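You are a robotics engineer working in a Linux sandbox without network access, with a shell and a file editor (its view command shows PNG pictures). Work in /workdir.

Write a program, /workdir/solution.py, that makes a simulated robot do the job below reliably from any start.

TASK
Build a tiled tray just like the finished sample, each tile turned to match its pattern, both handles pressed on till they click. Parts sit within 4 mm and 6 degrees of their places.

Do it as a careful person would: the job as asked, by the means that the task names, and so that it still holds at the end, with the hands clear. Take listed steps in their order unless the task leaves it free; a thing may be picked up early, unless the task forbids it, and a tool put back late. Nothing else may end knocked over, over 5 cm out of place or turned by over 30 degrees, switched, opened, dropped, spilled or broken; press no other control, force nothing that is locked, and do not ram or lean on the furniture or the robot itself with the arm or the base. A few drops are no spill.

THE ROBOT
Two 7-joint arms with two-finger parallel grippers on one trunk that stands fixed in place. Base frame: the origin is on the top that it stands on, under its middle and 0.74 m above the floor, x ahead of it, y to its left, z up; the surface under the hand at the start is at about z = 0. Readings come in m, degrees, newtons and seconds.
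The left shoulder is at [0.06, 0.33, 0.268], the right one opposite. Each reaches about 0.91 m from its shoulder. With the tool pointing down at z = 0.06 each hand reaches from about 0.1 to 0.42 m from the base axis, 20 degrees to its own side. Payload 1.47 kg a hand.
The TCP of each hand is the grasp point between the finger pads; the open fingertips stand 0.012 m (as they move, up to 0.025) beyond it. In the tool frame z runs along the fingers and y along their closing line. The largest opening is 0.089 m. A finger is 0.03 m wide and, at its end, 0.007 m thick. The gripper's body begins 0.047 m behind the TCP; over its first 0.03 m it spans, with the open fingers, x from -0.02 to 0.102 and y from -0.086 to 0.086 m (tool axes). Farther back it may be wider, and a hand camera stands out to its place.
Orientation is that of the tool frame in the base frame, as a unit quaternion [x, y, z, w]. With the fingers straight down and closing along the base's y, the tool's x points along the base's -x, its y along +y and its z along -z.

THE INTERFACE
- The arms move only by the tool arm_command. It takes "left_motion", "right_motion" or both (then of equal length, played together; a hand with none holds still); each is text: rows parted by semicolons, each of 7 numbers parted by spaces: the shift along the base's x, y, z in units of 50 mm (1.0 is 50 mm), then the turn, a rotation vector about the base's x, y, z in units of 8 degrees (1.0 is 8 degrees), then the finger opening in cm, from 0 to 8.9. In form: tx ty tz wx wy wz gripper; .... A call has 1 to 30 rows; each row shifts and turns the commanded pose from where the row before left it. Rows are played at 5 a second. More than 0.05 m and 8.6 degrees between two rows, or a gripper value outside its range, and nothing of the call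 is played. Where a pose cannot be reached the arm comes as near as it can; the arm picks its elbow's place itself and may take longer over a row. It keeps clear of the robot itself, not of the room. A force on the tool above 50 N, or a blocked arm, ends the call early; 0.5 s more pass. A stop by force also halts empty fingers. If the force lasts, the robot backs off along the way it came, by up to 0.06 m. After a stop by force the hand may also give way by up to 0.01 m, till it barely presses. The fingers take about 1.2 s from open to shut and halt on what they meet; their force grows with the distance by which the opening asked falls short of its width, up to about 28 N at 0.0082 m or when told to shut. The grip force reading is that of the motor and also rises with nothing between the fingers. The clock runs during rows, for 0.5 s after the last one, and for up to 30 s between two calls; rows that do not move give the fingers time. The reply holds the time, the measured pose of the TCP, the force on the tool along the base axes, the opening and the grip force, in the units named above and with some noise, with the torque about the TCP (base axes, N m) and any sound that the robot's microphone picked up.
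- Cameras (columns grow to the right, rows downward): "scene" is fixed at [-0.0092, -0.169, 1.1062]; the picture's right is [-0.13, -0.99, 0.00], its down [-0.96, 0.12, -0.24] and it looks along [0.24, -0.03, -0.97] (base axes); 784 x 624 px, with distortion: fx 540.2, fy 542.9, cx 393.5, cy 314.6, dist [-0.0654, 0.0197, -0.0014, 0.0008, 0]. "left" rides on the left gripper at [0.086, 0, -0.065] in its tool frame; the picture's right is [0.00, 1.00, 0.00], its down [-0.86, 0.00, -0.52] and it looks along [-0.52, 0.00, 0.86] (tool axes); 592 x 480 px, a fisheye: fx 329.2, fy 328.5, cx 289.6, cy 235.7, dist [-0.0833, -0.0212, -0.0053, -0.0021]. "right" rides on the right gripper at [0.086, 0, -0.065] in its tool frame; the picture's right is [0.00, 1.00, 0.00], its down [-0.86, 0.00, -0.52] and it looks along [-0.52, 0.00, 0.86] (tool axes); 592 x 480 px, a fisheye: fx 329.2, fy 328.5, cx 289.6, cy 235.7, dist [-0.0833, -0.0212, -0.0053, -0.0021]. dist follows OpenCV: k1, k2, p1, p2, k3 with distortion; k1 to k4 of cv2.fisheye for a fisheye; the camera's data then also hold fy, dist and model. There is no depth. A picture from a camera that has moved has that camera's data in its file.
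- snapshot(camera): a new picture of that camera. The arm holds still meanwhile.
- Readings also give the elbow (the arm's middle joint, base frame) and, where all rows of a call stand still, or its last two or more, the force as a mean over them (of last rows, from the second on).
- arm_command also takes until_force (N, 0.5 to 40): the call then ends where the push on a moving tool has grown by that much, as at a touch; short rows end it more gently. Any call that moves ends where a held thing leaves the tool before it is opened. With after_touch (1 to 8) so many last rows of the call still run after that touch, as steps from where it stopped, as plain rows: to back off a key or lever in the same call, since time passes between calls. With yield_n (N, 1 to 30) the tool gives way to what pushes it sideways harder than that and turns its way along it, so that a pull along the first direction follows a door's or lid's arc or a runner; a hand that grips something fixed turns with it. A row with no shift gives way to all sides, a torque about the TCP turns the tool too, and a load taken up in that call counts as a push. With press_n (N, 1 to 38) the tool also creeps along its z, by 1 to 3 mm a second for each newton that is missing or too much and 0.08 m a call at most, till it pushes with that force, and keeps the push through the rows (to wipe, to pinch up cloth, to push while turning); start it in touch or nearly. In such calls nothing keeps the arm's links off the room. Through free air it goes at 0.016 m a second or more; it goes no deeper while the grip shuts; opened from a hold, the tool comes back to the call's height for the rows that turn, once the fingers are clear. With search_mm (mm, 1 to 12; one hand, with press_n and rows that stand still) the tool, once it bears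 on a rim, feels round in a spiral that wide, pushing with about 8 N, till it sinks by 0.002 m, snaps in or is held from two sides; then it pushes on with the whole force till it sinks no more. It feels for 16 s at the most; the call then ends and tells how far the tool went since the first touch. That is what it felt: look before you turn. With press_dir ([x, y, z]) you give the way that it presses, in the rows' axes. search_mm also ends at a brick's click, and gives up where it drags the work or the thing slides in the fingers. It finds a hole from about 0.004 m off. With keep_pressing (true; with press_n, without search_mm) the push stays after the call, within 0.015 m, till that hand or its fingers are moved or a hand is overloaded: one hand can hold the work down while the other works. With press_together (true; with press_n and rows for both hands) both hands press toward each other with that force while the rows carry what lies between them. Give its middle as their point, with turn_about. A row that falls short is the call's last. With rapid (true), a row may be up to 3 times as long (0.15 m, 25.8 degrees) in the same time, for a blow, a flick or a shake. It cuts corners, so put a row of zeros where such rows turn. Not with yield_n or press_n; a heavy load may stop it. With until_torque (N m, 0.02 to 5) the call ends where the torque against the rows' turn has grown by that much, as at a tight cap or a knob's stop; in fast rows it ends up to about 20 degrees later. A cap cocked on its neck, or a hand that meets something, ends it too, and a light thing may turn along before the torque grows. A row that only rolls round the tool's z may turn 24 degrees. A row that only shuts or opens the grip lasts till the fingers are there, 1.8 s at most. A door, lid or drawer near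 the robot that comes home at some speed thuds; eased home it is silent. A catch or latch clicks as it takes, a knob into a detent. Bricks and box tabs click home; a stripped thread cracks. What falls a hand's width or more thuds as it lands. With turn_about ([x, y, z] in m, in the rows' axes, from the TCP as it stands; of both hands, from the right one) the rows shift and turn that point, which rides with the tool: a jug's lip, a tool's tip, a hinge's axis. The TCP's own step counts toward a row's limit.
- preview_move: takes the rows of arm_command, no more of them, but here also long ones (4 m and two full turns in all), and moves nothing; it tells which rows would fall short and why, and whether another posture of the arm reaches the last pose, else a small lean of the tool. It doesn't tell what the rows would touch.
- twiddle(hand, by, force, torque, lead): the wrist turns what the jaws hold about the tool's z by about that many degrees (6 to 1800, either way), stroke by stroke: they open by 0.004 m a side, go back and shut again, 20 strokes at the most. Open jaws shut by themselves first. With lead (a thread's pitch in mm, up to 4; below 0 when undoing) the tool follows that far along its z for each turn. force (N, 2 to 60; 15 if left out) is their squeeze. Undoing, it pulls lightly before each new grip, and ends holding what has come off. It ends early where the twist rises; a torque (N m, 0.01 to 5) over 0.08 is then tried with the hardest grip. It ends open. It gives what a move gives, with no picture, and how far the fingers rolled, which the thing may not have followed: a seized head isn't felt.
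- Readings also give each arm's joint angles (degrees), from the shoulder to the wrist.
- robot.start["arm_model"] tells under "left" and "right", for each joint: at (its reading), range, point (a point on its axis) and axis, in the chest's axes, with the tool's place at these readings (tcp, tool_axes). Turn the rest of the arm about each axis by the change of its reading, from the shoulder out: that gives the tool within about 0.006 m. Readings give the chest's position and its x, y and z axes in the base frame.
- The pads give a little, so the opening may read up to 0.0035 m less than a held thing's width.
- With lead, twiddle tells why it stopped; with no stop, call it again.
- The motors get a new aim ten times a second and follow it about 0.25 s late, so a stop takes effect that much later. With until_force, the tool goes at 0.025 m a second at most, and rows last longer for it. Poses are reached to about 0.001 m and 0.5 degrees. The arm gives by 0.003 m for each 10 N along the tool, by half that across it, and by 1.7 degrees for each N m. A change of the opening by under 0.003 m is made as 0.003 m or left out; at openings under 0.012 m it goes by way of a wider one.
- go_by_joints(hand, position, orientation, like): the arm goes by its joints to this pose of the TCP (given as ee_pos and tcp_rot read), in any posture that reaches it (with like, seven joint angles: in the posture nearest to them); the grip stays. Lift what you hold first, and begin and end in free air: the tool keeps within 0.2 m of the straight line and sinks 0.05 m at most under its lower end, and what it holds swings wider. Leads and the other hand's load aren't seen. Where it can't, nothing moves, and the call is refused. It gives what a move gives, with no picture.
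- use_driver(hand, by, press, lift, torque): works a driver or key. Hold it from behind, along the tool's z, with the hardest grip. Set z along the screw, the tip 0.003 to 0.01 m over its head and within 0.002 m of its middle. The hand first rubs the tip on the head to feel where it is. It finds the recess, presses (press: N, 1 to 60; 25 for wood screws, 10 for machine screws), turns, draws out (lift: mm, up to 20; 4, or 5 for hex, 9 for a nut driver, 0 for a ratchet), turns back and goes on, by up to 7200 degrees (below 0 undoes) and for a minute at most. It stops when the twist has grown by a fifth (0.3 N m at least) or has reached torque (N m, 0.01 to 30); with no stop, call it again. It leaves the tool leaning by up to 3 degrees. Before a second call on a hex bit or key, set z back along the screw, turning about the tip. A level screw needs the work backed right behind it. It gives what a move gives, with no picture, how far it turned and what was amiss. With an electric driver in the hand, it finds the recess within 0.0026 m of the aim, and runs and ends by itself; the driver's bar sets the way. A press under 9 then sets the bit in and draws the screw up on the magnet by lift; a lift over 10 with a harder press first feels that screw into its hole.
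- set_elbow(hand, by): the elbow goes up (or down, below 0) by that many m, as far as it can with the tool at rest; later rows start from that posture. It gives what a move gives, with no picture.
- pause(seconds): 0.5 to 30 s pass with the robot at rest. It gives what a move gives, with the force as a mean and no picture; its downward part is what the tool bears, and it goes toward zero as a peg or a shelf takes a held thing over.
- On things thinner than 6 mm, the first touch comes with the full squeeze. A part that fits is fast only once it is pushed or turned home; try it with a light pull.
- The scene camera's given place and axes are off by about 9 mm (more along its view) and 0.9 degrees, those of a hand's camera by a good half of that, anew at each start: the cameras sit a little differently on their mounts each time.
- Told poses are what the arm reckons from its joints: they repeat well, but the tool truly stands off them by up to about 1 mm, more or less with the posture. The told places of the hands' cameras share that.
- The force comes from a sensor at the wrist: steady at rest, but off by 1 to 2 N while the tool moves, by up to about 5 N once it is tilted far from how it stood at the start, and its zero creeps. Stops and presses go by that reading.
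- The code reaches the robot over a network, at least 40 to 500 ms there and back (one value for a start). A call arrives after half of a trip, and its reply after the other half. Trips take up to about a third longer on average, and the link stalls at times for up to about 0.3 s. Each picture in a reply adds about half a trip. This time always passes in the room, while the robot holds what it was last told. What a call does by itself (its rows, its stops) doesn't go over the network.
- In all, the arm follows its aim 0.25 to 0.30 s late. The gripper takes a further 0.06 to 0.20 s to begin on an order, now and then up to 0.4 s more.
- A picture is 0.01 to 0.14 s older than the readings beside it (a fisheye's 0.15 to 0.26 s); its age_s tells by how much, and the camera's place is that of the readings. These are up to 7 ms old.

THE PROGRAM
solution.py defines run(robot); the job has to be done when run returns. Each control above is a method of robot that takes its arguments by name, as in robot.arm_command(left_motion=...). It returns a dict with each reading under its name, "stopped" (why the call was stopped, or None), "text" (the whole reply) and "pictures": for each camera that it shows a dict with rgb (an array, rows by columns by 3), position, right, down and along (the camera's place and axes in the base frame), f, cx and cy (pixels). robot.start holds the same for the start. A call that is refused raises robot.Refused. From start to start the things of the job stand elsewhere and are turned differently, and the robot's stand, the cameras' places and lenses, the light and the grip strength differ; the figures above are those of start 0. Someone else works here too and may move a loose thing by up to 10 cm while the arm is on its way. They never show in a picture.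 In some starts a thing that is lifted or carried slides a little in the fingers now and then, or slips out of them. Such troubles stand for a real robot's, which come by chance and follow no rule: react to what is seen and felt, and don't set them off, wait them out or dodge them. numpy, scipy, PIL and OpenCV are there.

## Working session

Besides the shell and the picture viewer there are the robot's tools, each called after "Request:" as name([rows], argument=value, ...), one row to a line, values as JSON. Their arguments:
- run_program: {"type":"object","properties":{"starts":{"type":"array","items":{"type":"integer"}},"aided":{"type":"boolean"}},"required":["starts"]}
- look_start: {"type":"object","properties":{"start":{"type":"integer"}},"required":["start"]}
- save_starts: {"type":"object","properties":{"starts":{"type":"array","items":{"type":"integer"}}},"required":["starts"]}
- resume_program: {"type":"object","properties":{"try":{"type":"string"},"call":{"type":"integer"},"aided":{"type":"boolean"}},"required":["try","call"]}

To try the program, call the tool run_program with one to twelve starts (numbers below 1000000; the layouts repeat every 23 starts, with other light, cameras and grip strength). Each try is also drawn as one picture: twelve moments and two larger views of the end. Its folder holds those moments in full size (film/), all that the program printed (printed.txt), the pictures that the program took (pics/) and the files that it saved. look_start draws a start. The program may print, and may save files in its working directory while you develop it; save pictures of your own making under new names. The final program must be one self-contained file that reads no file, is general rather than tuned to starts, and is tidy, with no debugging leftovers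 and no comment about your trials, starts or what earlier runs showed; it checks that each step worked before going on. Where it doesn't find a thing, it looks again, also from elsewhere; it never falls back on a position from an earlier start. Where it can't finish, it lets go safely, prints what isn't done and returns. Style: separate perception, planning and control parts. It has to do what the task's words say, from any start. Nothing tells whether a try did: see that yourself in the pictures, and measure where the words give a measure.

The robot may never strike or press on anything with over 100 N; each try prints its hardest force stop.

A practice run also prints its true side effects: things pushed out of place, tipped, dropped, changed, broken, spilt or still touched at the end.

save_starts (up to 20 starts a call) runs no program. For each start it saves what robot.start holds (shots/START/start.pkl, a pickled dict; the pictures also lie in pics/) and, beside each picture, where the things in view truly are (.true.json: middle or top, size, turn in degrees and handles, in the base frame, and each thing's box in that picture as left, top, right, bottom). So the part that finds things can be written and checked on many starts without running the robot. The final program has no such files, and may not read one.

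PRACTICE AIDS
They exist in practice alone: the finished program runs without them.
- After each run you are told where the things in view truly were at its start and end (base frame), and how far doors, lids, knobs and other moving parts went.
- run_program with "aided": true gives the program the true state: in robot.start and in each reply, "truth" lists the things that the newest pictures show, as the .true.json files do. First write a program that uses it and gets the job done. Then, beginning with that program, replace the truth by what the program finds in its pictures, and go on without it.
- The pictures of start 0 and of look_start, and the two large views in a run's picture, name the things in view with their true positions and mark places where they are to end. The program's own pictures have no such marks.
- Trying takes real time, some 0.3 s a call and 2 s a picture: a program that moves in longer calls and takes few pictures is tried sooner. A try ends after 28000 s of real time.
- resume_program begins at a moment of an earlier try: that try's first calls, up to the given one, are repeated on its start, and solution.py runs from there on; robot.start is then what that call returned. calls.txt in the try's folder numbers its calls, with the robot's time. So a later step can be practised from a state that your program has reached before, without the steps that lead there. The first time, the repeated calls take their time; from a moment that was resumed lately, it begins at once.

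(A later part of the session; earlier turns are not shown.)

```bash
cd /workdir; cat src/h_build.py
```

```text
# ======================================================================================
# Control: the steps of the job
# ======================================================================================

FINGER_THICKNESS = 7 * MM
ROW_END = 99 * MM       # where the outer edge of a row is pushed to
# Rounds of (place along a handle, force in N); with no force given, the robot's own stop at 50 N ends the press.
HANDLE_PRESSES = [[(0, 30)], [(0, 40)], [(0, None)], [(0.045, 40), (-0.045, 40), (0, None)]]
MAX_STEPS = 120
MAX_SETBACKS = 12       # in a row, with no part mounted in between


class Builder:
    def __init__(self, cell):
        self.cell, self.chance = cell, cell.chance
        self.setbacks = 0       # since a part was last mounted
        self.clicked, self.pressed = [], []

    def hands_for(self, kind):
        """The hands to try, the one nearer to the rack first for tiles."""
        cell = self.cell
        return [cell.left, cell.right] if kind in TILES and cell.rack.pose[1, 3] > 0.15 else [cell.right, cell.left]

    def plan(self, hand, options, opening):
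        """The best of some ways; after setbacks, chance has a say so that the same one is not tried again and again."""
        for option in options:
            option.cost += self.chance.uniform(0, 0.6 * min(self.setbacks, 5))
        return self.cell.plan(hand, options, opening) if options else None

    # ---- taking and leaving

    def plan_pick(self, parts, grip_costs=lambda hand, grip: 0.0):
        """The hand that can best take one of some parts, and its way; None if there is none."""
        for slant in SLANTS:
            plans = []
            for rank, hand in enumerate(self.hands_for(parts[0].kind)):
                options = [option for part in parts
                           for option in pick_options(part, slant, functools.partial(grip_costs, hand), self.cell.parts())]
                reach = self.plan(hand, options, max((option.opening for option in options), default=0))
                plans += [(reach.cost + 2 * rank, hand, reach)] if reach else []
            if plans:
                return min(plans, key=lambda plan: plan[0])[1:]
        return None

    def come_down(self, hand, goal):
        hand.move(raised(goal, LIFT - 0.012), raised(goal, 0.022))
        for step in (4 * MM, 2 * MM):
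            hand.feel(goal, step, 3)
            if gap_between(hand.tool, goal)[0] < 2 * MM:
                return
        raise Trouble("the fingers met something on their way down")

    def pick(self, hand, reach):
        cell, part = self.cell, reach.part
        cell.use(hand)
        hand.open_to(reach.opening)
        cell.travel_to(hand, reach.posture)
        views = [hand.look()]
        seen, match = fit_loose(views, part, cell.scenery())
        if match < good_match(part.kind):
            seen, match = fit_loose([cell.look_at(hand, part.pose[:3, 3], 0.2, views)], part, cell.scenery())
            if match < good_match(part.kind):
                raise Trouble(f"a {part.kind.name} is no longer where it was")
            cell.travel_to(hand, reach.posture)
        part.pose = seen.pose
        self.come_down(hand, part.pose @ reach.grip.pose)
        cell.take_away(part)
        hand.grasp(part, reach.grip.width)
        hand.rise(LIFT)

    def set_down(self, hand, taker, reserved=()):
        """Leaves the held part on a free bit of the bench, where a hand will easily take it."""
        cell = self.cell
        cell.make_way_for(hand)
        options = set_down_options(hand.held, hand.held_width, taker.arm.base, cell.area, [*cell.scenery(), *reserved], cell.tray.bottom)
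        options.sort(key=lambda option: option.cost + 3 * norm(option.spot[:2, 3] - hand.tool[:2, 3]))
        batches = (options[first:first + 60] for first in range(0, len(options), 60))
        reach = next(filter(None, (self.plan(hand, batch, hand.held_width + 0.008) for batch in batches)), None)
        if reach is None:
            raise Trouble(f"no free place for a {hand.held.kind.name}")
        cell.travel_to(hand, reach.posture)
        hand.move(raised(reach.poses[1], 0.025))
        hand.feel(raised(reach.poses[1], -MM), 3 * MM, 5)
        cell.loose.append(hand.release(0.008))
        hand.move(hand.aim @ shift(z=-0.02), reach.poses[0])

    def pick_anyhow(self, parts):
        """Takes one of some parts with any hand and grip or, if none can be got at, a part beside them. Gives the hand."""
        cell = self.cell
        movable = cell.loose + [slot.part for slot in cell.tray.tiles if slot.part]
        beside = [other for other in movable if other not in parts
                  and box_gaps(part_spheres(other)[:, :3], *boxes_of(parts)).min() < 0.03]
        plan = self.plan_pick(parts) or (beside and self.plan_pick(beside))
        if not plan:
            raise Trouble(f"no hand can take a {parts[0].kind.name}")
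        hand, reach = plan
        self.pick(hand, reach)
        cell.measure_held(hand, hand.look())
        return hand

    def shift_aside(self, parts, reserved=()):
        """Moves one of some parts out of the way."""
        hand = self.pick_anyhow(parts)
        self.set_down(hand, self.hands_for(hand.held.kind)[0], reserved)

    def pass_on(self, giver, grips):
        """Hands the held part over in the air to the other hand, which takes it with one of some grips."""
        cell, taker, kind = self.cell, self.cell.other(giver), giver.held.kind
        for option in passing_options(giver.held, grips, giver is cell.right, cell.rack):
            giving = cell.plan(giver, [option])
            taking = giving and best_reach(
                Obstacles(taker.arm, cell.fixtures, cell.parts(), giver.arm.spheres(giving.posture, np.zeros((0, 4)))[:2]),
                [Reach(option.taking)], hand_spheres(option.grip.width + PASSING_SLACK), taker.posture)
            if taking:
                break
        else:
            raise Trouble(f"a {kind.name} cannot be passed from hand to hand")
        cell.active = None
        cell.travel_to(giver, giving.posture)
        taker.open_to(option.grip.width + PASSING_SLACK)
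        cell.travel_to(taker, taking.posture)
        try:
            part = Part(kind, giver.tool @ giver.held.pose)
            if taker.feel(part.pose @ option.grip.pose, 5 * MM, 6) > 4 * MM:
                raise Trouble("the fingers met something on their way to the other hand")
            taker.grasp(part, option.grip.width)
        finally:
            leaver = giver if taker.held else taker
            leaver.held = None
            leaver.open_to(leaver.width + PASSING_SLACK)
            leaver.move(leaver.aim @ shift(z=-0.08), step=0.01)
        cell.make_way_for(taker)

    def turn_upright(self, hand, grips):
        """Gets one of some grips on a held bar that lay on its side or its back, by way of the other hand."""
        held = hand.held
        between = [family[0] for family in grips_of(held.kind, 0) if abs(family[0].along) < 0.07
                   and round(abs(family[0].roll) / DEG) in (90, 180)
                   and any(hands_apart(family[0].pose, grip.pose, grip.width) for grip in grips)]
        self.pass_on(hand, between)
        self.pass_on(self.cell.other(hand), grips)

    def slide_tray(self, goal):
        """Takes hold of a rail that sits on its pins and slides the tray over the bench."""
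        cell, hand, tray = self.cell, self.cell.right, self.cell.tray
        cell.use(hand)
        options = [option for slot in tray.long_rails if slot.part for slant in SLANTS
                   for option in pick_options(slot.part, slant, lambda grip: 40 * abs(grip.along) - grip.cost, cell.parts())]
        for option in options:
            option.in_tray = inverse(tray.bottom.pose) @ option.poses[1]
            option.poses = [over_the_tray(tray, option.poses[0]), *option.poses, goal @ option.in_tray, raised(goal @ option.in_tray, LIFT)]
        reach = self.plan(hand, options, 0.028)
        if reach is None:
            raise Trouble("the tray cannot be slid to a roomier place")
        hand.open_to(reach.opening)
        cell.travel_to(hand, reach.posture)
        cell.follow_tray(hand)
        self.come_down(hand, tray.bottom.pose @ reach.in_tray)
        hand.open_to(0.006)
        if not hand.grips(reach.grip.width):
            raise Trouble("the tray's rail is not between the fingers")
        start = hand.aim
        way = [blend(tray.bottom.pose, goal, share) @ inverse(tray.bottom.pose) @ start for share in (0.25, 0.5, 0.75, 1)]
        hand.play(way, 5 * MM, until_force=14)
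        tray.move(hand.aim @ inverse(start))
        hand.open_to(0.022)
        hand.rise(LIFT)
        cell.follow_tray(hand, cell.look_at(hand, tray.bottom.pose[:3, 3], 0.22))

    # ---- filling a slot

    def fill(self, slot):
        """Fetches a part and mounts it. One that cannot be mounted as it lies is turned upright or shifted to a better place."""
        cell = self.cell
        parts = [part for part in cell.loose if part.kind is slot.kind]

        @functools.lru_cache(None)
        def mounting_cost(hand, grip):
            options = suits_mounting(slot.kind, grip) and mount_options(
                cell.tray, slot, Part(slot.kind, inverse(grip.pose)), grip.width, cell.parts())
            reach = options and best_reach(cell.obstacles(hand), options, hand_spheres(grip.width + 0.006))
            return reach.cost if reach else None

        plan = self.plan_pick(parts, mounting_cost)
        if plan:
            self.pick(*plan)
            return self.mount(plan[0], slot)
        for slant, hand in itertools.product(SLANTS, self.hands_for(slot.kind)):
            grips = [family[0] for family in grips_of(slot.kind, slant) if mounting_cost(hand, family[0]) is not None]
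            if not grips:
                continue
            holder = self.pick_anyhow(parts)
            if slot.kind in TILES or holder.held.kind is not slot.kind or holder.held.pose[2, 2] < -0.85:
                self.setbacks += 0.5
                return self.set_down(holder, hand)
            self.turn_upright(holder, grips) if holder is hand else self.pass_on(holder, grips)
            return self.mount(hand, slot)
        raise Trouble(f"the place of a {slot.kind.name} cannot be reached")

    def mount(self, hand, slot):
        cell = self.cell
        reach = self.plan(hand, mount_options(cell.tray, slot, hand.held, hand.held_width, cell.parts()), hand.held_width + 0.006)
        if reach is None:
            raise Trouble(f"the {slot.kind.name} cannot be brought to its place")
        cell.travel_to(hand, reach.posture)
        (self.lay_tile if slot.kind in TILES else self.slip_on_pins)(hand, reach.place, reach.poses[:-2])
        hand.release(0.006)
        slot.part = Part(slot.kind, cell.tray.bottom.pose @ slot.start)
        hand.rise(LIFT)
        hand.move(reach.poses[-3])
        views = [hand.look()]
        cell.follow_tray(hand, views[0])
        slot.part = cell.part_in(slot, views) or cell.part_in(slot, [cell.look_at(hand, slot.part.pose[:3, 3], 0.2, views)])
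        if slot.part is None:
            raise Trouble(f"the {slot.kind.name} does not sit in its place")
        self.setbacks = 0

    def aim_for(self, hand, place, lookouts):
        """The tool's pose that puts the held part at a place in the tray. The first lookout shows it, the last the tray."""
        kind = hand.held.kind
        for lookout in lookouts:
            hand.move(lookout)
            view = hand.look()
            if lookout is lookouts[0]:
                slid = self.cell.measure_held(hand, view)
                if slid is None or slid > 14 * MM:
                    raise Trouble(f"the {kind.name} does not sit in the fingers as it should")
        self.cell.follow_tray(hand, view)
        return self.cell.tray.bottom.pose @ place @ inverse(hand.held.pose)

    def lay_tile(self, hand, place, lookouts):
        """Lowers a tile. One that belongs at a rail goes down a little way from it and is slid up to it."""
        tray = self.cell.tray
        side = np.sign(np.round(place[1, 3], 2))
        run_up = 0 if tray.column(place)[2].part else 3 * MM * side
        for spread in np.linspace(-0.4, 1.6, 8).clip(0) * MM:
            goal = raised(self.aim_for(hand, shift(y=self.chance.uniform(-spread, spread) - run_up) @ place, lookouts), 0.3 * MM)
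            hand.move(raised(goal, LIFT - 0.012), raised(goal, 0.024))
            left = hand.feel(goal, 3 * MM, 3)
            if left < 6 * MM:
                if run_up:
                    clear = raised(goal, max(left, 0) + 0.8 * MM)
                    hand.play([clear, shift(*tray.bottom.pose[:3, 1] * (run_up + 1.2 * MM * side)) @ clear], 2 * MM)
                return
            hand.move(raised(goal, LIFT - 0.012))
        raise Trouble(f"the {hand.held.kind.name} does not go down into its place")

    def touch_pins(self, hand, pins):
        """Touches the tops of the pins beside the holes, since the camera cannot tell how high the part's ends hang."""
        def aim(*heights):
            return pins.tool(np.array([0, 5.5, 5.5]) * MM, np.array(heights) * MM)

        hand.move(raised(aim(0, 0), LIFT - pins.length - 0.008))
        for end, start, goal in ((0, (9, 26), (-8, 9)), (1, (5, 12), (5, -12))):
            hand.move(aim(*start), step=8 * MM)
            if not hand.play([aim(*goal)], 0.7 * MM, until_force=2):
                raise Trouble(f"the {hand.held.kind.name} finds no pin under it")
            pins.correct(*np.eye(2)[end] * pins.hole(hand.tool, end)[2])
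            hand.move(aim(*start), step=8 * MM)

    def find_pin(self, hand, pins, search, end):
        """Dips one end of the held part at the likeliest place, again and again, till it sinks over its pin."""
        over, dipped = np.array([[(3.5, 14.5), (-7, 4)], [(-7, 3.5), (-7, -7)]])[end] * MM
        way_back = []
        for _ in range(16):
            offset = search.likeliest(end)
            hand.move(*way_back, pins.tool(offset, over), step=4 * MM)
            hand.feel(pins.tool(offset, dipped), 0.7 * MM, 2)
            hole = pins.hole(hand.tool, end)
            sank = hole[2] < -4 * MM
            if hole[2] < 2 * MM:
                search.note(hole[:2], end, sank)
            if sank:
                return
            way_back = [pins.tool(offset, over)]
        raise Trouble(f"the {hand.held.kind.name} does not find its pin")

    def slip_on_pins(self, hand, place, lookouts):
        """Lowers a rail or a handle over two pins: first the end under the camera, then the other, then both."""
        pins, search = Pins(self.aim_for(hand, place, lookouts) @ hand.held.pose, hand.held), PinSearch(self.chance)
        self.touch_pins(hand, pins)
        for end in (0, 1):
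            self.find_pin(hand, pins, search, end)
        middle, left = search.middle(), pins.length - 9 * MM
        if hand.held.kind is SHORT_RAIL:    # its tongues have to pass the long rails' shoulders
            middle[1:] += 0.4 * MM * np.sign(place[0, 3] * self.cell.tray.bottom.pose[:3, 0] @ pins.top[:3, 1])
        for x, y in spiral(10) * 0.4 * MM:
            seat = pins.tool(middle + (x, y, y), (-pins.length, -pins.length))
            hand.move(raised(seat, min(left + 2 * MM, pins.length - 5 * MM)), step=2 * MM)
            left = hand.feel(seat, 1.5 * MM, 2.5)
            if left < 3.5 * MM:
                return
        raise Trouble(f"the {hand.held.kind.name} does not go down on its pins")

    # ---- pushing tiles

    def measure_tiles(self):
        """Looks down on the tray and fits each tile in it."""
        cell, hand, views, unseen = self.cell, self.cell.right, [], self.cell.tray.tiles
        cell.use(hand)
        hand.open_to(WIDE_OPEN)
        while unseen and len(views) < 4:
            views.append(cell.look_at(hand, cell.tray.bottom.pose[:3, 3], 0.21, views))
            cell.follow_tray(hand, views[-1])
            fits = {slot: fit_part(views[-1:], slot.part, flat_doubt(4, 3), cell.scenery()) for slot in unseen}
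            unseen = [slot for slot, (tile, match) in fits.items() if match < GOOD_TILE_MATCH or not slot.holds(cell.tray.local(tile))]
            for slot in set(fits) - set(unseen):
                slot.part.pose = fits[slot][0].pose
        if unseen:
            raise Trouble("a tile in the tray is not where it was")

    def push(self, start, ends):
        """Lowers the shut fingers into the tray and pushes with their backs toward some points, given in its frame.

        Gives where the fingers got to.
        """
        cell, tray = self.cell, self.cell.tray
        across = angle_about(Z, Y, np.append(np.subtract(ends[0], start), 0))

        def poses(yaw):
            first, *rest = (tray.bottom.pose @ tool_pose((*point, 2 * MM + fingertip(0)), yaw) for point in (start, *ends))
            return [over_the_tray(tray, raised(first, LIFT)), raised(first, LIFT), first, *rest, raised(rest[-1], LIFT)]

        for hand in (cell.right, cell.left):
            reach = self.plan(hand, [Reach(poses(yaw), yaw=yaw) for yaw in (across, across + np.pi)], 0)
            if reach:
                break
        else:
            raise Trouble("a tile that has to be pushed cannot be reached")
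        cell.use(hand)
        hand.open_to(0)
        cell.travel_to(hand, reach.posture)
        cell.follow_tray(hand)
        first, *goals = poses(reach.yaw)[2:-1]
        self.come_down(hand, first)
        for goal in goals:
            hand.feel(goal, 3 * MM, 5)
        reached, clear = apply(inverse(tray.bottom.pose), hand.tool[:3, 3]), blend(hand.aim, first, 0.3)
        hand.move(clear, raised(clear, LIFT))
        return reached

    def widen_gap(self, slot):
        """Pushes the tiles on both sides of a slot of the middle row up to their rails."""
        tray, x = self.cell.tray, slot.start[0, 3]
        self.push((x, 0), [(x, side * (ROW_PITCH - 0.023 - FINGER_THICKNESS)) for side in (1, -1)])
        for other in tray.column(slot.start)[:2]:
            local = tray.local(other.part)
            other.part.pose = tray.bottom.pose @ shift(y=other.place[1, 3] - local[1, 3]) @ local

    def push_row(self, row, outward):
        """Pushes the end of a row inward."""
        tray, y = self.cell.tray, row[0].place[1, 3]
        start, end = ((outward * (x + FINGER_THICKNESS), y) for x in (tray.row_end(row, outward) + 5 * MM, ROW_END))
        front = outward * self.push(start, [end])[0] - FINGER_THICKNESS - 0.025
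        for slot in sorted(row, key=lambda slot: -outward * slot.place[0, 3]):
            ahead = min(front - outward * tray.local(slot.part)[0, 3], 0)
            slot.part.pose = tray.bottom.pose @ shift(outward * ahead) @ tray.local(slot.part)
            front = outward * tray.local(slot.part)[0, 3] - 0.05

    def make_room(self, rail):
        """Pushes the rows of tiles out of a short rail's place."""
        tray, outward = self.cell.tray, np.sign(rail.place[0, 3])
        for _ in range(4):
            self.measure_tiles()
            rows = [row for row in tray.rows if tray.row_end(row, outward) > ROW_END + 1.8 * MM]
            if not rows:
                return
            for row in rows:
                self.push_row(row, outward)
        raise Trouble("the rows of tiles do not close up")

    # ---- pressing a handle on

    def press_handle(self, slot):
        """Presses on a handle with the shut fingers till it clicks: on its middle, harder each time, then toward its ends."""
        cell, hand = self.cell, self.cell.right

        def home(along, yaw):
            return cell.tray.bottom.pose @ slot.place @ tool_pose((along, 0, 5 * MM + fingertip(0)), yaw)

        def press(along, force):
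            seat = home(along, reach.yaw)
            hand.move(raised(seat, 0.01), step=8 * MM)
            hand.play([raised(seat, -0.022)], 1.5 * MM, **({"until_force": force} if force else {}))
            hand.move(raised(seat, 0.01), step=5 * MM)

        cell.use(hand)
        hand.open_to(0)
        above = {yaw: raised(home(0, yaw), 0.03) for yaw in (np.pi / 2, -np.pi / 2)}
        reach = self.plan(hand, [Reach([over_the_tray(cell.tray, tool), tool, home(0, yaw)], yaw=yaw) for yaw, tool in above.items()], 0)
        if reach is None:
            raise Trouble("a handle cannot be reached for pressing")
        cell.travel_to(hand, reach.posture)
        cell.follow_tray(hand)
        hand.move(above[reach.yaw])
        hand.heard_click()
        self.pressed.append(slot)
        for presses in HANDLE_PRESSES:
            for along, force in presses:
                press(along, force)
            if hand.heard_click():
                self.clicked.append(slot)
                break
        hand.move(above[reach.yaw])
        if slot not in self.clicked:
            raise Trouble("a handle does not click on")

    # ---- the whole job

    def advance(self):
        """Does the next thing that the tray needs. Tells whether there was one."""
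        cell, tray = self.cell, self.cell.tray
        empty = [slot for slot in tray.slots if slot.part is None]
        if not empty:
            unpressed = [slot for slot in tray.handles if slot not in self.clicked and self.pressed.count(slot) < 3]
            self.press_handle(min(unpressed, key=self.pressed.count)) if unpressed else self.measure_tiles()
            return bool(unpressed)
        rails = sorted((slot for slot in tray.long_rails if slot.part is None), key=lambda slot: cramping(
            apply(tray.bottom.pose @ slot.place, np.outer((-0.03, 0.03), X)), cell.fixtures))
        roomier = len(rails) < 2 and roomier_place(tray.bottom, cell.fixtures, cell.rack, cell.loose)
        strays = [part for part in cell.loose if in_the_way([tray.bottom.pose], part, 0.002 if roomier or rails else 0.024)]
        if strays:
            self.shift_aside(strays)
        elif roomier:
            goal, blockers = roomier
            way = [Part(BOARD, blend(tray.bottom.pose, goal, share)) for share in (0.25, 0.5, 0.75, 1)]
            self.shift_aside(blockers, way) if blockers else self.slide_tray(goal)
        elif rails:
            self.fill(rails[0])
        else:
            if empty[0] in tray.short_rails:
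                self.make_room(empty[0])
            elif empty[0] in tray.rows[2] and (tray.gap_for(empty[0]) < 51.3 * MM or self.setbacks > 1):
                self.widen_gap(empty[0])
            self.fill(empty[0])
        return True

    def free_hand(self, hand):
        """Lifts a hand off whatever it is at, and sets down what it holds."""
        if hand.tool[2, 3] < 0.085 or (hand.tool[2, 3] < 0.13 and tool_tilt(hand.tool) < 30 * DEG):
            if not hand.held:
                hand.open_to(min(hand.width + 0.004, WIDE_OPEN))
            hand.rise(max(0.09 - hand.tool[2, 3], 0.015))
        if hand.held:
            self.set_down(hand, hand)

    def recover(self):
        """Frees the hands and finds out how things stand."""
        for hand in self.cell.hands:
            self.free_hand(hand)
        if self.cell.tray is None:
            self.cell.find_rack()
        missing = self.cell.survey()
        if missing:
            on_top = [part for part in self.cell.loose if part.kind in TILES and part.pose[2, 3] > TILE_ON_RACK + 3 * MM]
            if on_top:      # it may hide another
                self.shift_aside(on_top)
            raise Trouble("could not find: " + ", ".join(missing))

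    def build(self):
        """Works on till the tray is done, or till there have been too many steps or setbacks."""
        unsure = True
        for _ in range(MAX_STEPS):
            try:
                if unsure:
                    self.recover()
                    unsure = False
                if not self.advance():
                    return
            except Exception as trouble:
                print("Setback:", trouble)
                unsure, self.setbacks = True, self.setbacks + 1
                if self.setbacks >= MAX_SETBACKS:
                    return

    def withdraw(self):
        """Leaves both hands empty and up out of the way."""
        for hand in self.cell.hands:
            for _ in range(3):
                try:
                    self.free_hand(hand)
                    self.cell.travel_to(hand, self.cell.parking_of(hand))
                    break
                except Trouble as trouble:
                    print("Setback:", trouble)

    def shortcomings(self):
        tray = self.cell.tray
        if tray is None:
            return ["the tray's bottom was not found, so nothing is built"]
        found = [f"a {slot.kind.name} is not mounted" for slot in tray.slots if not slot.part]
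        found += ["a handle has not clicked on" for slot in tray.handles if slot.part and slot not in self.clicked]
        for slot in tray.tiles:
            distance, angle = gap_between(tray.local(slot.part), slot.place) if slot.part else (0, 0)
            if distance > 4 * MM or angle > 6 * DEG:
                found.append(f"a {slot.kind.name} is {distance / MM:.0f} mm and {angle / DEG:.0f} degrees off its place")
        return found


def run(robot):
    builder = Builder(Cell(robot))
    builder.build()
    builder.withdraw()
    print("\n".join(f"Not done: {text}" for text in builder.shortcomings()) or "The tray is finished.")
```

```bash
cd /workdir; cat src/e_plan.py
```

```text
# ======================================================================================
# Planning: the tray, the grips and free places
# ======================================================================================

LIFT = 0.055            # parts are carried this far above their places
TILE_PITCH = 0.0505     # along the finished tray
SPACED_PITCH = 0.064    # leaves room for the fingers between the tiles of a row
ROW_PITCH = 0.0512


def raised(placement, height):
    return shift(z=height) @ placement


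class Slot:
    """A place for one part, in the frame of the tray's bottom. The part is first set down at its start."""

    def __init__(self, kind, place, start=None):
        self.kind, self.place, self.part = kind, place, None
        self.start = place if start is None else start

    def holds(self, placement):
        """Whether a part with that pose sits here, or on the way here from the start."""
        nearest = self.place.copy()
        nearest[0, 3] = np.clip(placement[0, 3], *sorted((self.start[0, 3], self.place[0, 3])))
        off = min(norm(apply(nearest @ half_turn, self.kind.corners) - apply(placement, self.kind.corners)).max()
                  for half_turn in symmetries(self.kind))
        return off < (9 if self.kind is HANDLE else 5.5) * MM


def symmetries(kind):
    return [np.eye(4)] if kind in TILES else [np.eye(4), turn(Z, np.pi)]


def tile_slot(column, row):
    """The sample's pattern: blue borders face outward, and the two halves of the flower face each other."""
    if row and abs(column) > 1:
        kind, yaw = CORNER, np.arctan2(row, np.sign(column)) - np.pi / 4
    elif row or abs(column) > 1:
        kind, yaw = BORDER, np.arctan2(row, 0 if row else column)
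    else:
        kind, yaw = FLOWER, np.arctan2(0, -column)
    return Slot(kind, *(flat_pose(column * pitch, row * ROW_PITCH, 9 * MM, yaw) for pitch in (TILE_PITCH, SPACED_PITCH)))


class Tray:
    """The tray's bottom and the slots on it."""

    def __init__(self, bottom):
        self.bottom = bottom
        self.long_rails = [Slot(LONG_RAIL, shift(0, side * 84.5 * MM, 10 * MM)) for side in (1, -1)]
        self.short_rails, self.handles = ([Slot(kind, flat_pose(side * 109.5 * MM, 0, height, np.pi / 2)) for side in (1, -1)]
                                          for kind, height in ((SHORT_RAIL, 10 * MM), (HANDLE, 60 * MM)))
        self.rows = [[tile_slot(column, row) for column in (-1.5, -0.5, 0.5, 1.5)] for row in (1, -1, 0)]
        self.tiles = [slot for row in self.rows for slot in row]
        self.slots = self.long_rails + self.tiles + self.short_rails + self.handles

    def parts(self):
        return [self.bottom] + [slot.part for slot in self.slots if slot.part]

    def woodwork(self):
        return [part for part in self.parts() if "wood" in part.kind.colour]

    def move(self, change):
        for part in self.parts():
            part.pose = change @ part.pose

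    def local(self, part):
        return inverse(self.bottom.pose) @ part.pose

    def row_end(self, row, outward):
        """How far a row's tiles reach toward one end of the tray."""
        return max((outward * apply(self.local(slot.part), slot.kind.corners)[:, 0]).max() for slot in row)

    def column(self, placement):
        """The slots in the three rows that are level with a tile's start."""
        return [min(row, key=lambda slot: abs(slot.start[0, 3] - placement[0, 3])) for row in self.rows]

    def gap_for(self, slot):
        """The room that the outer rows leave for a tile of the middle row."""
        return sum(abs(apply(self.local(other.part), other.kind.corners)[:, 1]).min() for other in self.column(slot.start)[:2])


class Grip:
    """A way to hold a part: the tool's pose in the part's frame, and the width between the fingers."""

    def __init__(self, roll, yaw, pitch, along, tip_height, width, cost):
        self.pose = turn(X, roll) @ turn(Z, yaw) @ tool_pose((along, 0, tip_height), 0, pitch) @ shift(z=-fingertip(width))
        self.width, self.cost, self.roll, self.along = width, cost, roll, along


SLANTS = (0, 14 * DEG, 24 * DEG)    # a slanting hand reaches nearer to its base and farther from it


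@functools.lru_cache(None)
def grips_of(kind, slant):
    """Families of grips; in each, the same grip from deep to shallow.

    Rails and handles are best held with one end right under the camera, where it can be measured.
    """
    pitches = {slant, -slant}
    if kind in TILES:
        return [[Grip(0, yaw, pitch, 0, -depth * MM, kind.width, (7.5 - depth) / 2) for depth in (7.5, 6, 4.5, 3)]
                for yaw in np.arange(4) * np.pi / 2 for pitch in pitches]
    best, families = 0.092 - kind.length / 2, []
    rolls = np.array([0, 90, -90, 180] + [95, -95, 30, -30, 60, -60] * (kind is HANDLE)) * DEG
    for roll, yaw, pitch, aside in itertools.product(rolls, (0, np.pi), pitches, (0, -0.016, -0.032, -0.06, 0.016, 0.032, 0.06)):
        cost, upright = 40 * abs(aside), abs(np.sin(roll)) < 0.1
        if kind is not HANDLE:
            width, height = (kind.width, kind.height) if upright else (kind.height, kind.width)
            families.append([Grip(roll, yaw, pitch, best + aside, height / 2 - depth * MM, width, cost + (14 - depth) / 20)
                             for depth in (14, 8.5)])
        elif upright or abs(aside) < 0.04:
            families.append([Grip(roll, yaw, pitch, np.clip(best + aside, -0.05, 0.05), -depth * MM, 11 * MM, cost + (9 - depth) / 3)
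                             for depth in (9, 6, 4.3, 3)])
    return families


def squared(held):
    """A part in the tool frame as the shut fingers leave it: midway between them and square to them."""
    side = held.pose[:3, abs(held.pose[1, :3]).argmax()]
    placement = pose(rotvec=unit(np.cross(side * np.sign(side[1]), Y)) * np.arccos(min(abs(side[1]), 1))) @ held.pose
    placement[:3, 3] = held.pose[:3, 3] * (1, 0, 1)
    return Part(held.kind, placement)


def part_spheres(part):
    """Small spheres along a part's edges, for checking the way on which it is carried."""
    points = [apply(part.pose @ solid.frame, np.array(list(itertools.product(
        *(np.linspace(-half, half, int(half / 0.025) + 2) if half > 0.0075 else [0] for half in solid.half)))))
        for solid in part.kind.solids]
    return np.c_[np.vstack(points), np.full(sum(map(len, points)), 0.005)]


def suits_mounting(kind, grip):
    return kind in TILES or (grip.roll == 0 and kind.length / 2 + grip.along < 0.1)


def tool_tilt(tool):
    return np.pi - tilt_of(tool)


def finger_room(tool, openings, boxes):
    """How far the fingers' ends stay from some boxes and from the bench."""
    spheres = moved_spheres(tool, np.vstack([finger_spheres(opening) for opening in openings]))
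    return (np.minimum(box_gaps(spheres[:, :3], *boxes).min(-1), spheres[:, 2]) - spheres[:, 3]).min()


def pick_options(part, slant, grip_costs, others):
    """Ways to come down on a part with room for the fingers; grip_costs gives None for grips of no use."""
    boxes, options = boxes_of([other for other in others if other is not part]), []
    for family in grips_of(part.kind, slant):
        tilt = tool_tilt(part.pose @ family[0].pose)
        if tilt > 28 * DEG:
            continue
        for grip, (slack, squeeze) in itertools.product(family, ((0.012, 0), (0.007, 0.8))):
            tool = part.pose @ grip.pose
            if finger_room(tool, (grip.width, grip.width + slack), boxes) > 0 and grip_costs(grip) is not None:
                cramped = finger_room(raised(tool, 2 * MM), (grip.width + slack + 0.006,), boxes) < 0
                options.append(Reach([raised(tool, LIFT), tool], grip.cost + grip_costs(grip) + squeeze + cramped + 4 * tilt,
                                     part=part, grip=grip, opening=grip.width + slack))
                break
    return options


def over_the_tray(tray, tool):
    """A tool pose shifted till its camera looks out over the tray's edges: from outside, shadows blur them."""
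    camera = inverse(tray.bottom.pose) @ tool @ NOMINAL_MOUNT
    ahead = abs(np.cross(camera[:3, 0], Z))[:2]
    inside = np.array([BOARD.length, BOARD.width]) / 2 - 0.04 + 0.028 * ahead
    step = np.clip(camera[:2, 3], -inside, inside) - camera[:2, 3]
    return shift(*tray.bottom.pose[:3, :2] @ step) @ tool


def mount_options(tray, slot, held, width, others):
    """Ways to lower a held part, given with its pose in the tool frame, into a slot with room for the fingers.

    They begin with lookouts: a rail or a handle shows best beside the tray, and the tray from above it.
    """
    beside = shift(*0.035 * tray.bottom.pose[:3, :3] @ unit(slot.place[:3, 3] * (1, 1, 0)))
    options = []
    for half_turn in symmetries(slot.kind):
        place = slot.start @ half_turn
        tool = tray.bottom.pose @ place @ inverse(held.pose)
        across = slot.kind in TILES and abs(tool[:3, 1] @ tray.bottom.pose[:3, 0]) < 0.9
        if not across and finger_room(tool, (width, width + 0.006), boxes_of(others)) > -0.3 * MM:
            above = raised(tool, LIFT)
            way = [over_the_tray(tray, above), above, tool]
            options.append(Reach(way, 0.0 if slot.kind in TILES else 1.5, place=place))
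            if slot.kind not in TILES:
                options.append(Reach([beside @ above, *way], place=place))
    return options


class Pins:
    """Tool poses for a held rail or handle over its two pins, given the pose in which it is to sit on them.

    End 0 is the one under the camera, and x points toward it. An offset (x, y of end 0, y of end 1) and
    two heights say where the holes are, counted from the tops of their pins.
    """

    def __init__(self, seat, held):
        self.span, self.mouth, self.length = {LONG_RAIL: (0.219, -0.01, PIN_TOP), SHORT_RAIL: (0.169, 0.0, PIN_TOP - 0.01),
                                              HANDLE: (0.169, -0.04, PIN_TOP - 0.02)}[held.kind]
        hole = turn(Z, np.pi * (held.pose[0, 0] < 0)) @ shift(self.span / 2, 0, self.mouth)
        self.top, self.in_hole = seat @ hole @ shift(z=self.length), inverse(held.pose @ hole)

    def tool(self, offset, heights):
        near, far = np.c_[[offset[0]] * 2, offset[1:], heights]
        return self.top @ pose(near, np.cross(X, near - far) / self.span) @ self.in_hole

    def hole(self, tool, end):
        """Where one hole is for a pose of the tool."""
        along = end * self.span * X
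        return apply(inverse(self.top) @ tool @ inverse(self.in_hole), -along) + along

    def correct(self, near, far):
        """Takes it that the holes were level with the pins' tops when they seemed to be at these heights."""
        self.in_hole = pose((near - self.mouth) * Z, Y * (far - near) / self.span) @ shift(z=self.mouth) @ self.in_hole


class PinSearch:
    """Weighted guesses at the offset for which the holes truly line up with the pins. Each dip narrows them down."""

    PLAY = 0.95 * MM
    END_SEEMS_SHORT = 1.0 * MM      # to the camera, which looks at it from above

    def __init__(self, chance):
        x, y, skew = chance.standard_t(4, (3, 4000)) * [[0.65], [0.55], [0.75]] * MM
        self.chance, self.guesses, self.weights = chance, np.c_[x - self.END_SEEMS_SHORT, y, y + skew], np.ones(len(x))

    def takes(self, spots, end):
        """For each guess, how likely a hole at some spots is to take its pin."""
        off = norm(spots[..., None, :] - self.guesses[:, [0, 1 + end]])
        return 0.5 + 0.5 * np.tanh((self.PLAY - off) / (0.3 * MM))

    def likeliest(self, end):
        """The best offset to try for one end; the far one is tried with the near one on its pin."""
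        offsets = self.chance.choice(self.guesses, 300, p=self.weights / self.weights.sum())
        if end == 0:
            offsets[:, 2] = offsets[:, 1]
        chances = np.prod([self.takes(offsets[:, [0, 1 + each]], each) for each in range(end + 1)], 0)
        return offsets[np.argmax(chances @ self.weights)]

    def note(self, spot, end, sank):
        chances = self.takes(spot, end)
        self.weights *= 0.002 + chances if sank else 1.03 - chances

    def middle(self):
        return np.average(self.guesses, 0, self.weights)


def spiral(count):
    """Offsets in a plane that spread evenly outward from zero, each about 1.8 from its neighbours."""
    steps = np.arange(count)
    return np.sqrt(steps)[:, None] * np.c_[np.cos(2.4 * steps), np.sin(2.4 * steps)]


PASSING_SLACK = 0.02


def hands_apart(a, b, width):
    """Whether two hands can be on one part at once, with these poses in its frame."""
    hand = np.vstack([hand_spheres(width + PASSING_SLACK), finger_spheres(width + PASSING_SLACK)])
    return sphere_gaps(apply(a, hand[:, :3]), hand[:, 3], apply(b, hand[:, :3]), hand[:, 3]) > 0.008


def passing_options(held, grips, leftward, rack):
    """Ways to hold a part out in the air so that the other hand can take it with one of some grips; the best first."""
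    giving, options = inverse(held.pose), []
    for grip, end in itertools.product(grips, (1, -1)):
        across = unit((giving - grip.pose)[:3, 2] * (0, 1, 1)) * (1 if leftward else -1)
        level = np.eye(4)
        level[:3, :3] = end * X, across, np.cross(end * X, across)
        flatness = (level @ (giving + grip.pose))[2, 2] / 2
        if flatness > 0.1 or not hands_apart(giving, grip.pose, grip.width):
            continue
        for y, z in itertools.product((-0.1, -0.05, 0, 0.05), (0.1, 0.13, 0.17, 0.22)):
            meeting = shift(0.36, y, z) @ level
            given, taken = meeting @ giving, meeting @ grip.pose
            cost = grip.cost + flatness + 10 * z + 3 * abs(y) + 10 * max(y - rack.pose[1, 3], 0)
            options.append(Reach([given, given @ shift(z=-0.08)], cost, grip=grip, taking=[taken @ shift(z=-0.08), taken]))
    return sorted(options, key=lambda option: option.cost)


def set_down_options(held, width, base, area, others, bottom):
    """Ways to leave a held part on a free bit of the bench round an arm's base, with the hand nearly upright."""
    tool = min((Part(held.kind, turn(X, roll)).resting().pose @ inverse(held.pose) for roll in rolls_of(held.kind)), key=tool_tilt)
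    hand = moved_spheres(tool, np.vstack([hand_spheres(width + 0.008), finger_spheres(width), finger_spheres(width + 0.008)]))
    tool = raised(tool, max(0.8 * MM - (hand[:, 2] - hand[:, 3]).min(), 0))
    spine = np.linspace(-1, 1, 9)[:, None] * X * held.kind.length / 2
    boxes, options = boxes_of(others), []
    for radius, heading, yaw in itertools.product((0.3, 0.37, 0.44, 0.52, 0.6), np.arange(-110, 111, 10) * DEG, np.arange(8) * np.pi / 4):
        spot = flat_pose(*(base + radius * rotations(Z, heading) @ X), heading + yaw)
        points = apply(spot, spine)
        room = min(box_gaps(points, *boxes).min(), (points[:, :2] - area[0]).min(), (area[1] - points[:, :2]).min())
        if room > held.kind.width / 2 + 0.035:
            down = spot @ tool
            options.append(Reach([raised(down, LIFT), down],
                                 3 * abs(radius - 0.38) + 20 * max(0.09 - room, 0)
                                 + 20 * max(0.12 - box_gaps(points, *boxes_of([bottom])).min(), 0), spot=spot))
    return options


WORKING_POINTS = grid((-0.135, -0.07, 0, 0.07, 0.135), (-0.085, -0.04, 0.04, 0.085)).reshape(-1, 3)
TRAY_COVER = grid(np.linspace(-0.1175, 0.1175, 13), np.linspace(-0.0925, 0.0925, 11)).reshape(-1, 3)


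def cramping(points, fixtures):
    """By how much the hand lacks room when it works at some points, for each leading index."""
    points = points * (1, 1, 0)
    lacks = [0.06 - box_gaps(points + 0.09 * Z, *boxes_of(fixtures)).min(-1), 0.18 - norm(points)]
    lacks += [0.225 - norm(points - (0.06, y, 0)) for y in (0.33, -0.33)]
    return np.maximum(np.max(lacks, axis=(0, -1)), 0)


def in_the_way(placements, part, margin):
    """Whether a part is within a margin of the tray's bottom at any of some poses."""
    points = np.vstack([apply(placement, TRAY_COVER) for placement in placements])
    heights = part.corners()[:, 2]
    return min(box_gaps(points * (1, 1, 0) + height * Z, *boxes_of([part])).min()
               for height in np.linspace(heights.min(), heights.max(), 4)) < margin


def roomier_place(bottom, fixtures, rack, loose):
    """A pose nearby to slide the tray's bottom to and the loose parts in its way; None if it would not be worth it."""
    steps = np.array(list(itertools.product(np.arange(-9, 10) * 0.01, np.arange(-8, 9) * 0.015, np.arange(-8, 9) * 9 * DEG)))
    goals = np.array([shift(x, y) @ bottom.pose @ turn(Z, yaw) for x, y, yaw in steps])
    lacks = cramping(rotate(goals[:, None, :3, :3], WORKING_POINTS) + goals[:, None, :3, 3], fixtures)
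    costs = 12 * lacks + norm(steps[:, :2]) + 0.12 * abs(steps[:, 2])
    best, least = None, costs[len(costs) // 2] - 0.06
    for index in np.argsort(costs):
        if costs[index] >= least:
            break
        way = [blend(bottom.pose, goals[index], share) for share in (0.25, 0.5, 0.75, 1)]
        if not in_the_way(way, rack, 0.006) and not in_the_way(way[-1:], rack, 0.025):
            blockers = [part for part in loose if in_the_way(way, part, 0.008)]
            if costs[index] + 0.04 * len(blockers) < least:
                best, least = (goals[index], blockers), costs[index] + 0.04 * len(blockers)
    return best
```

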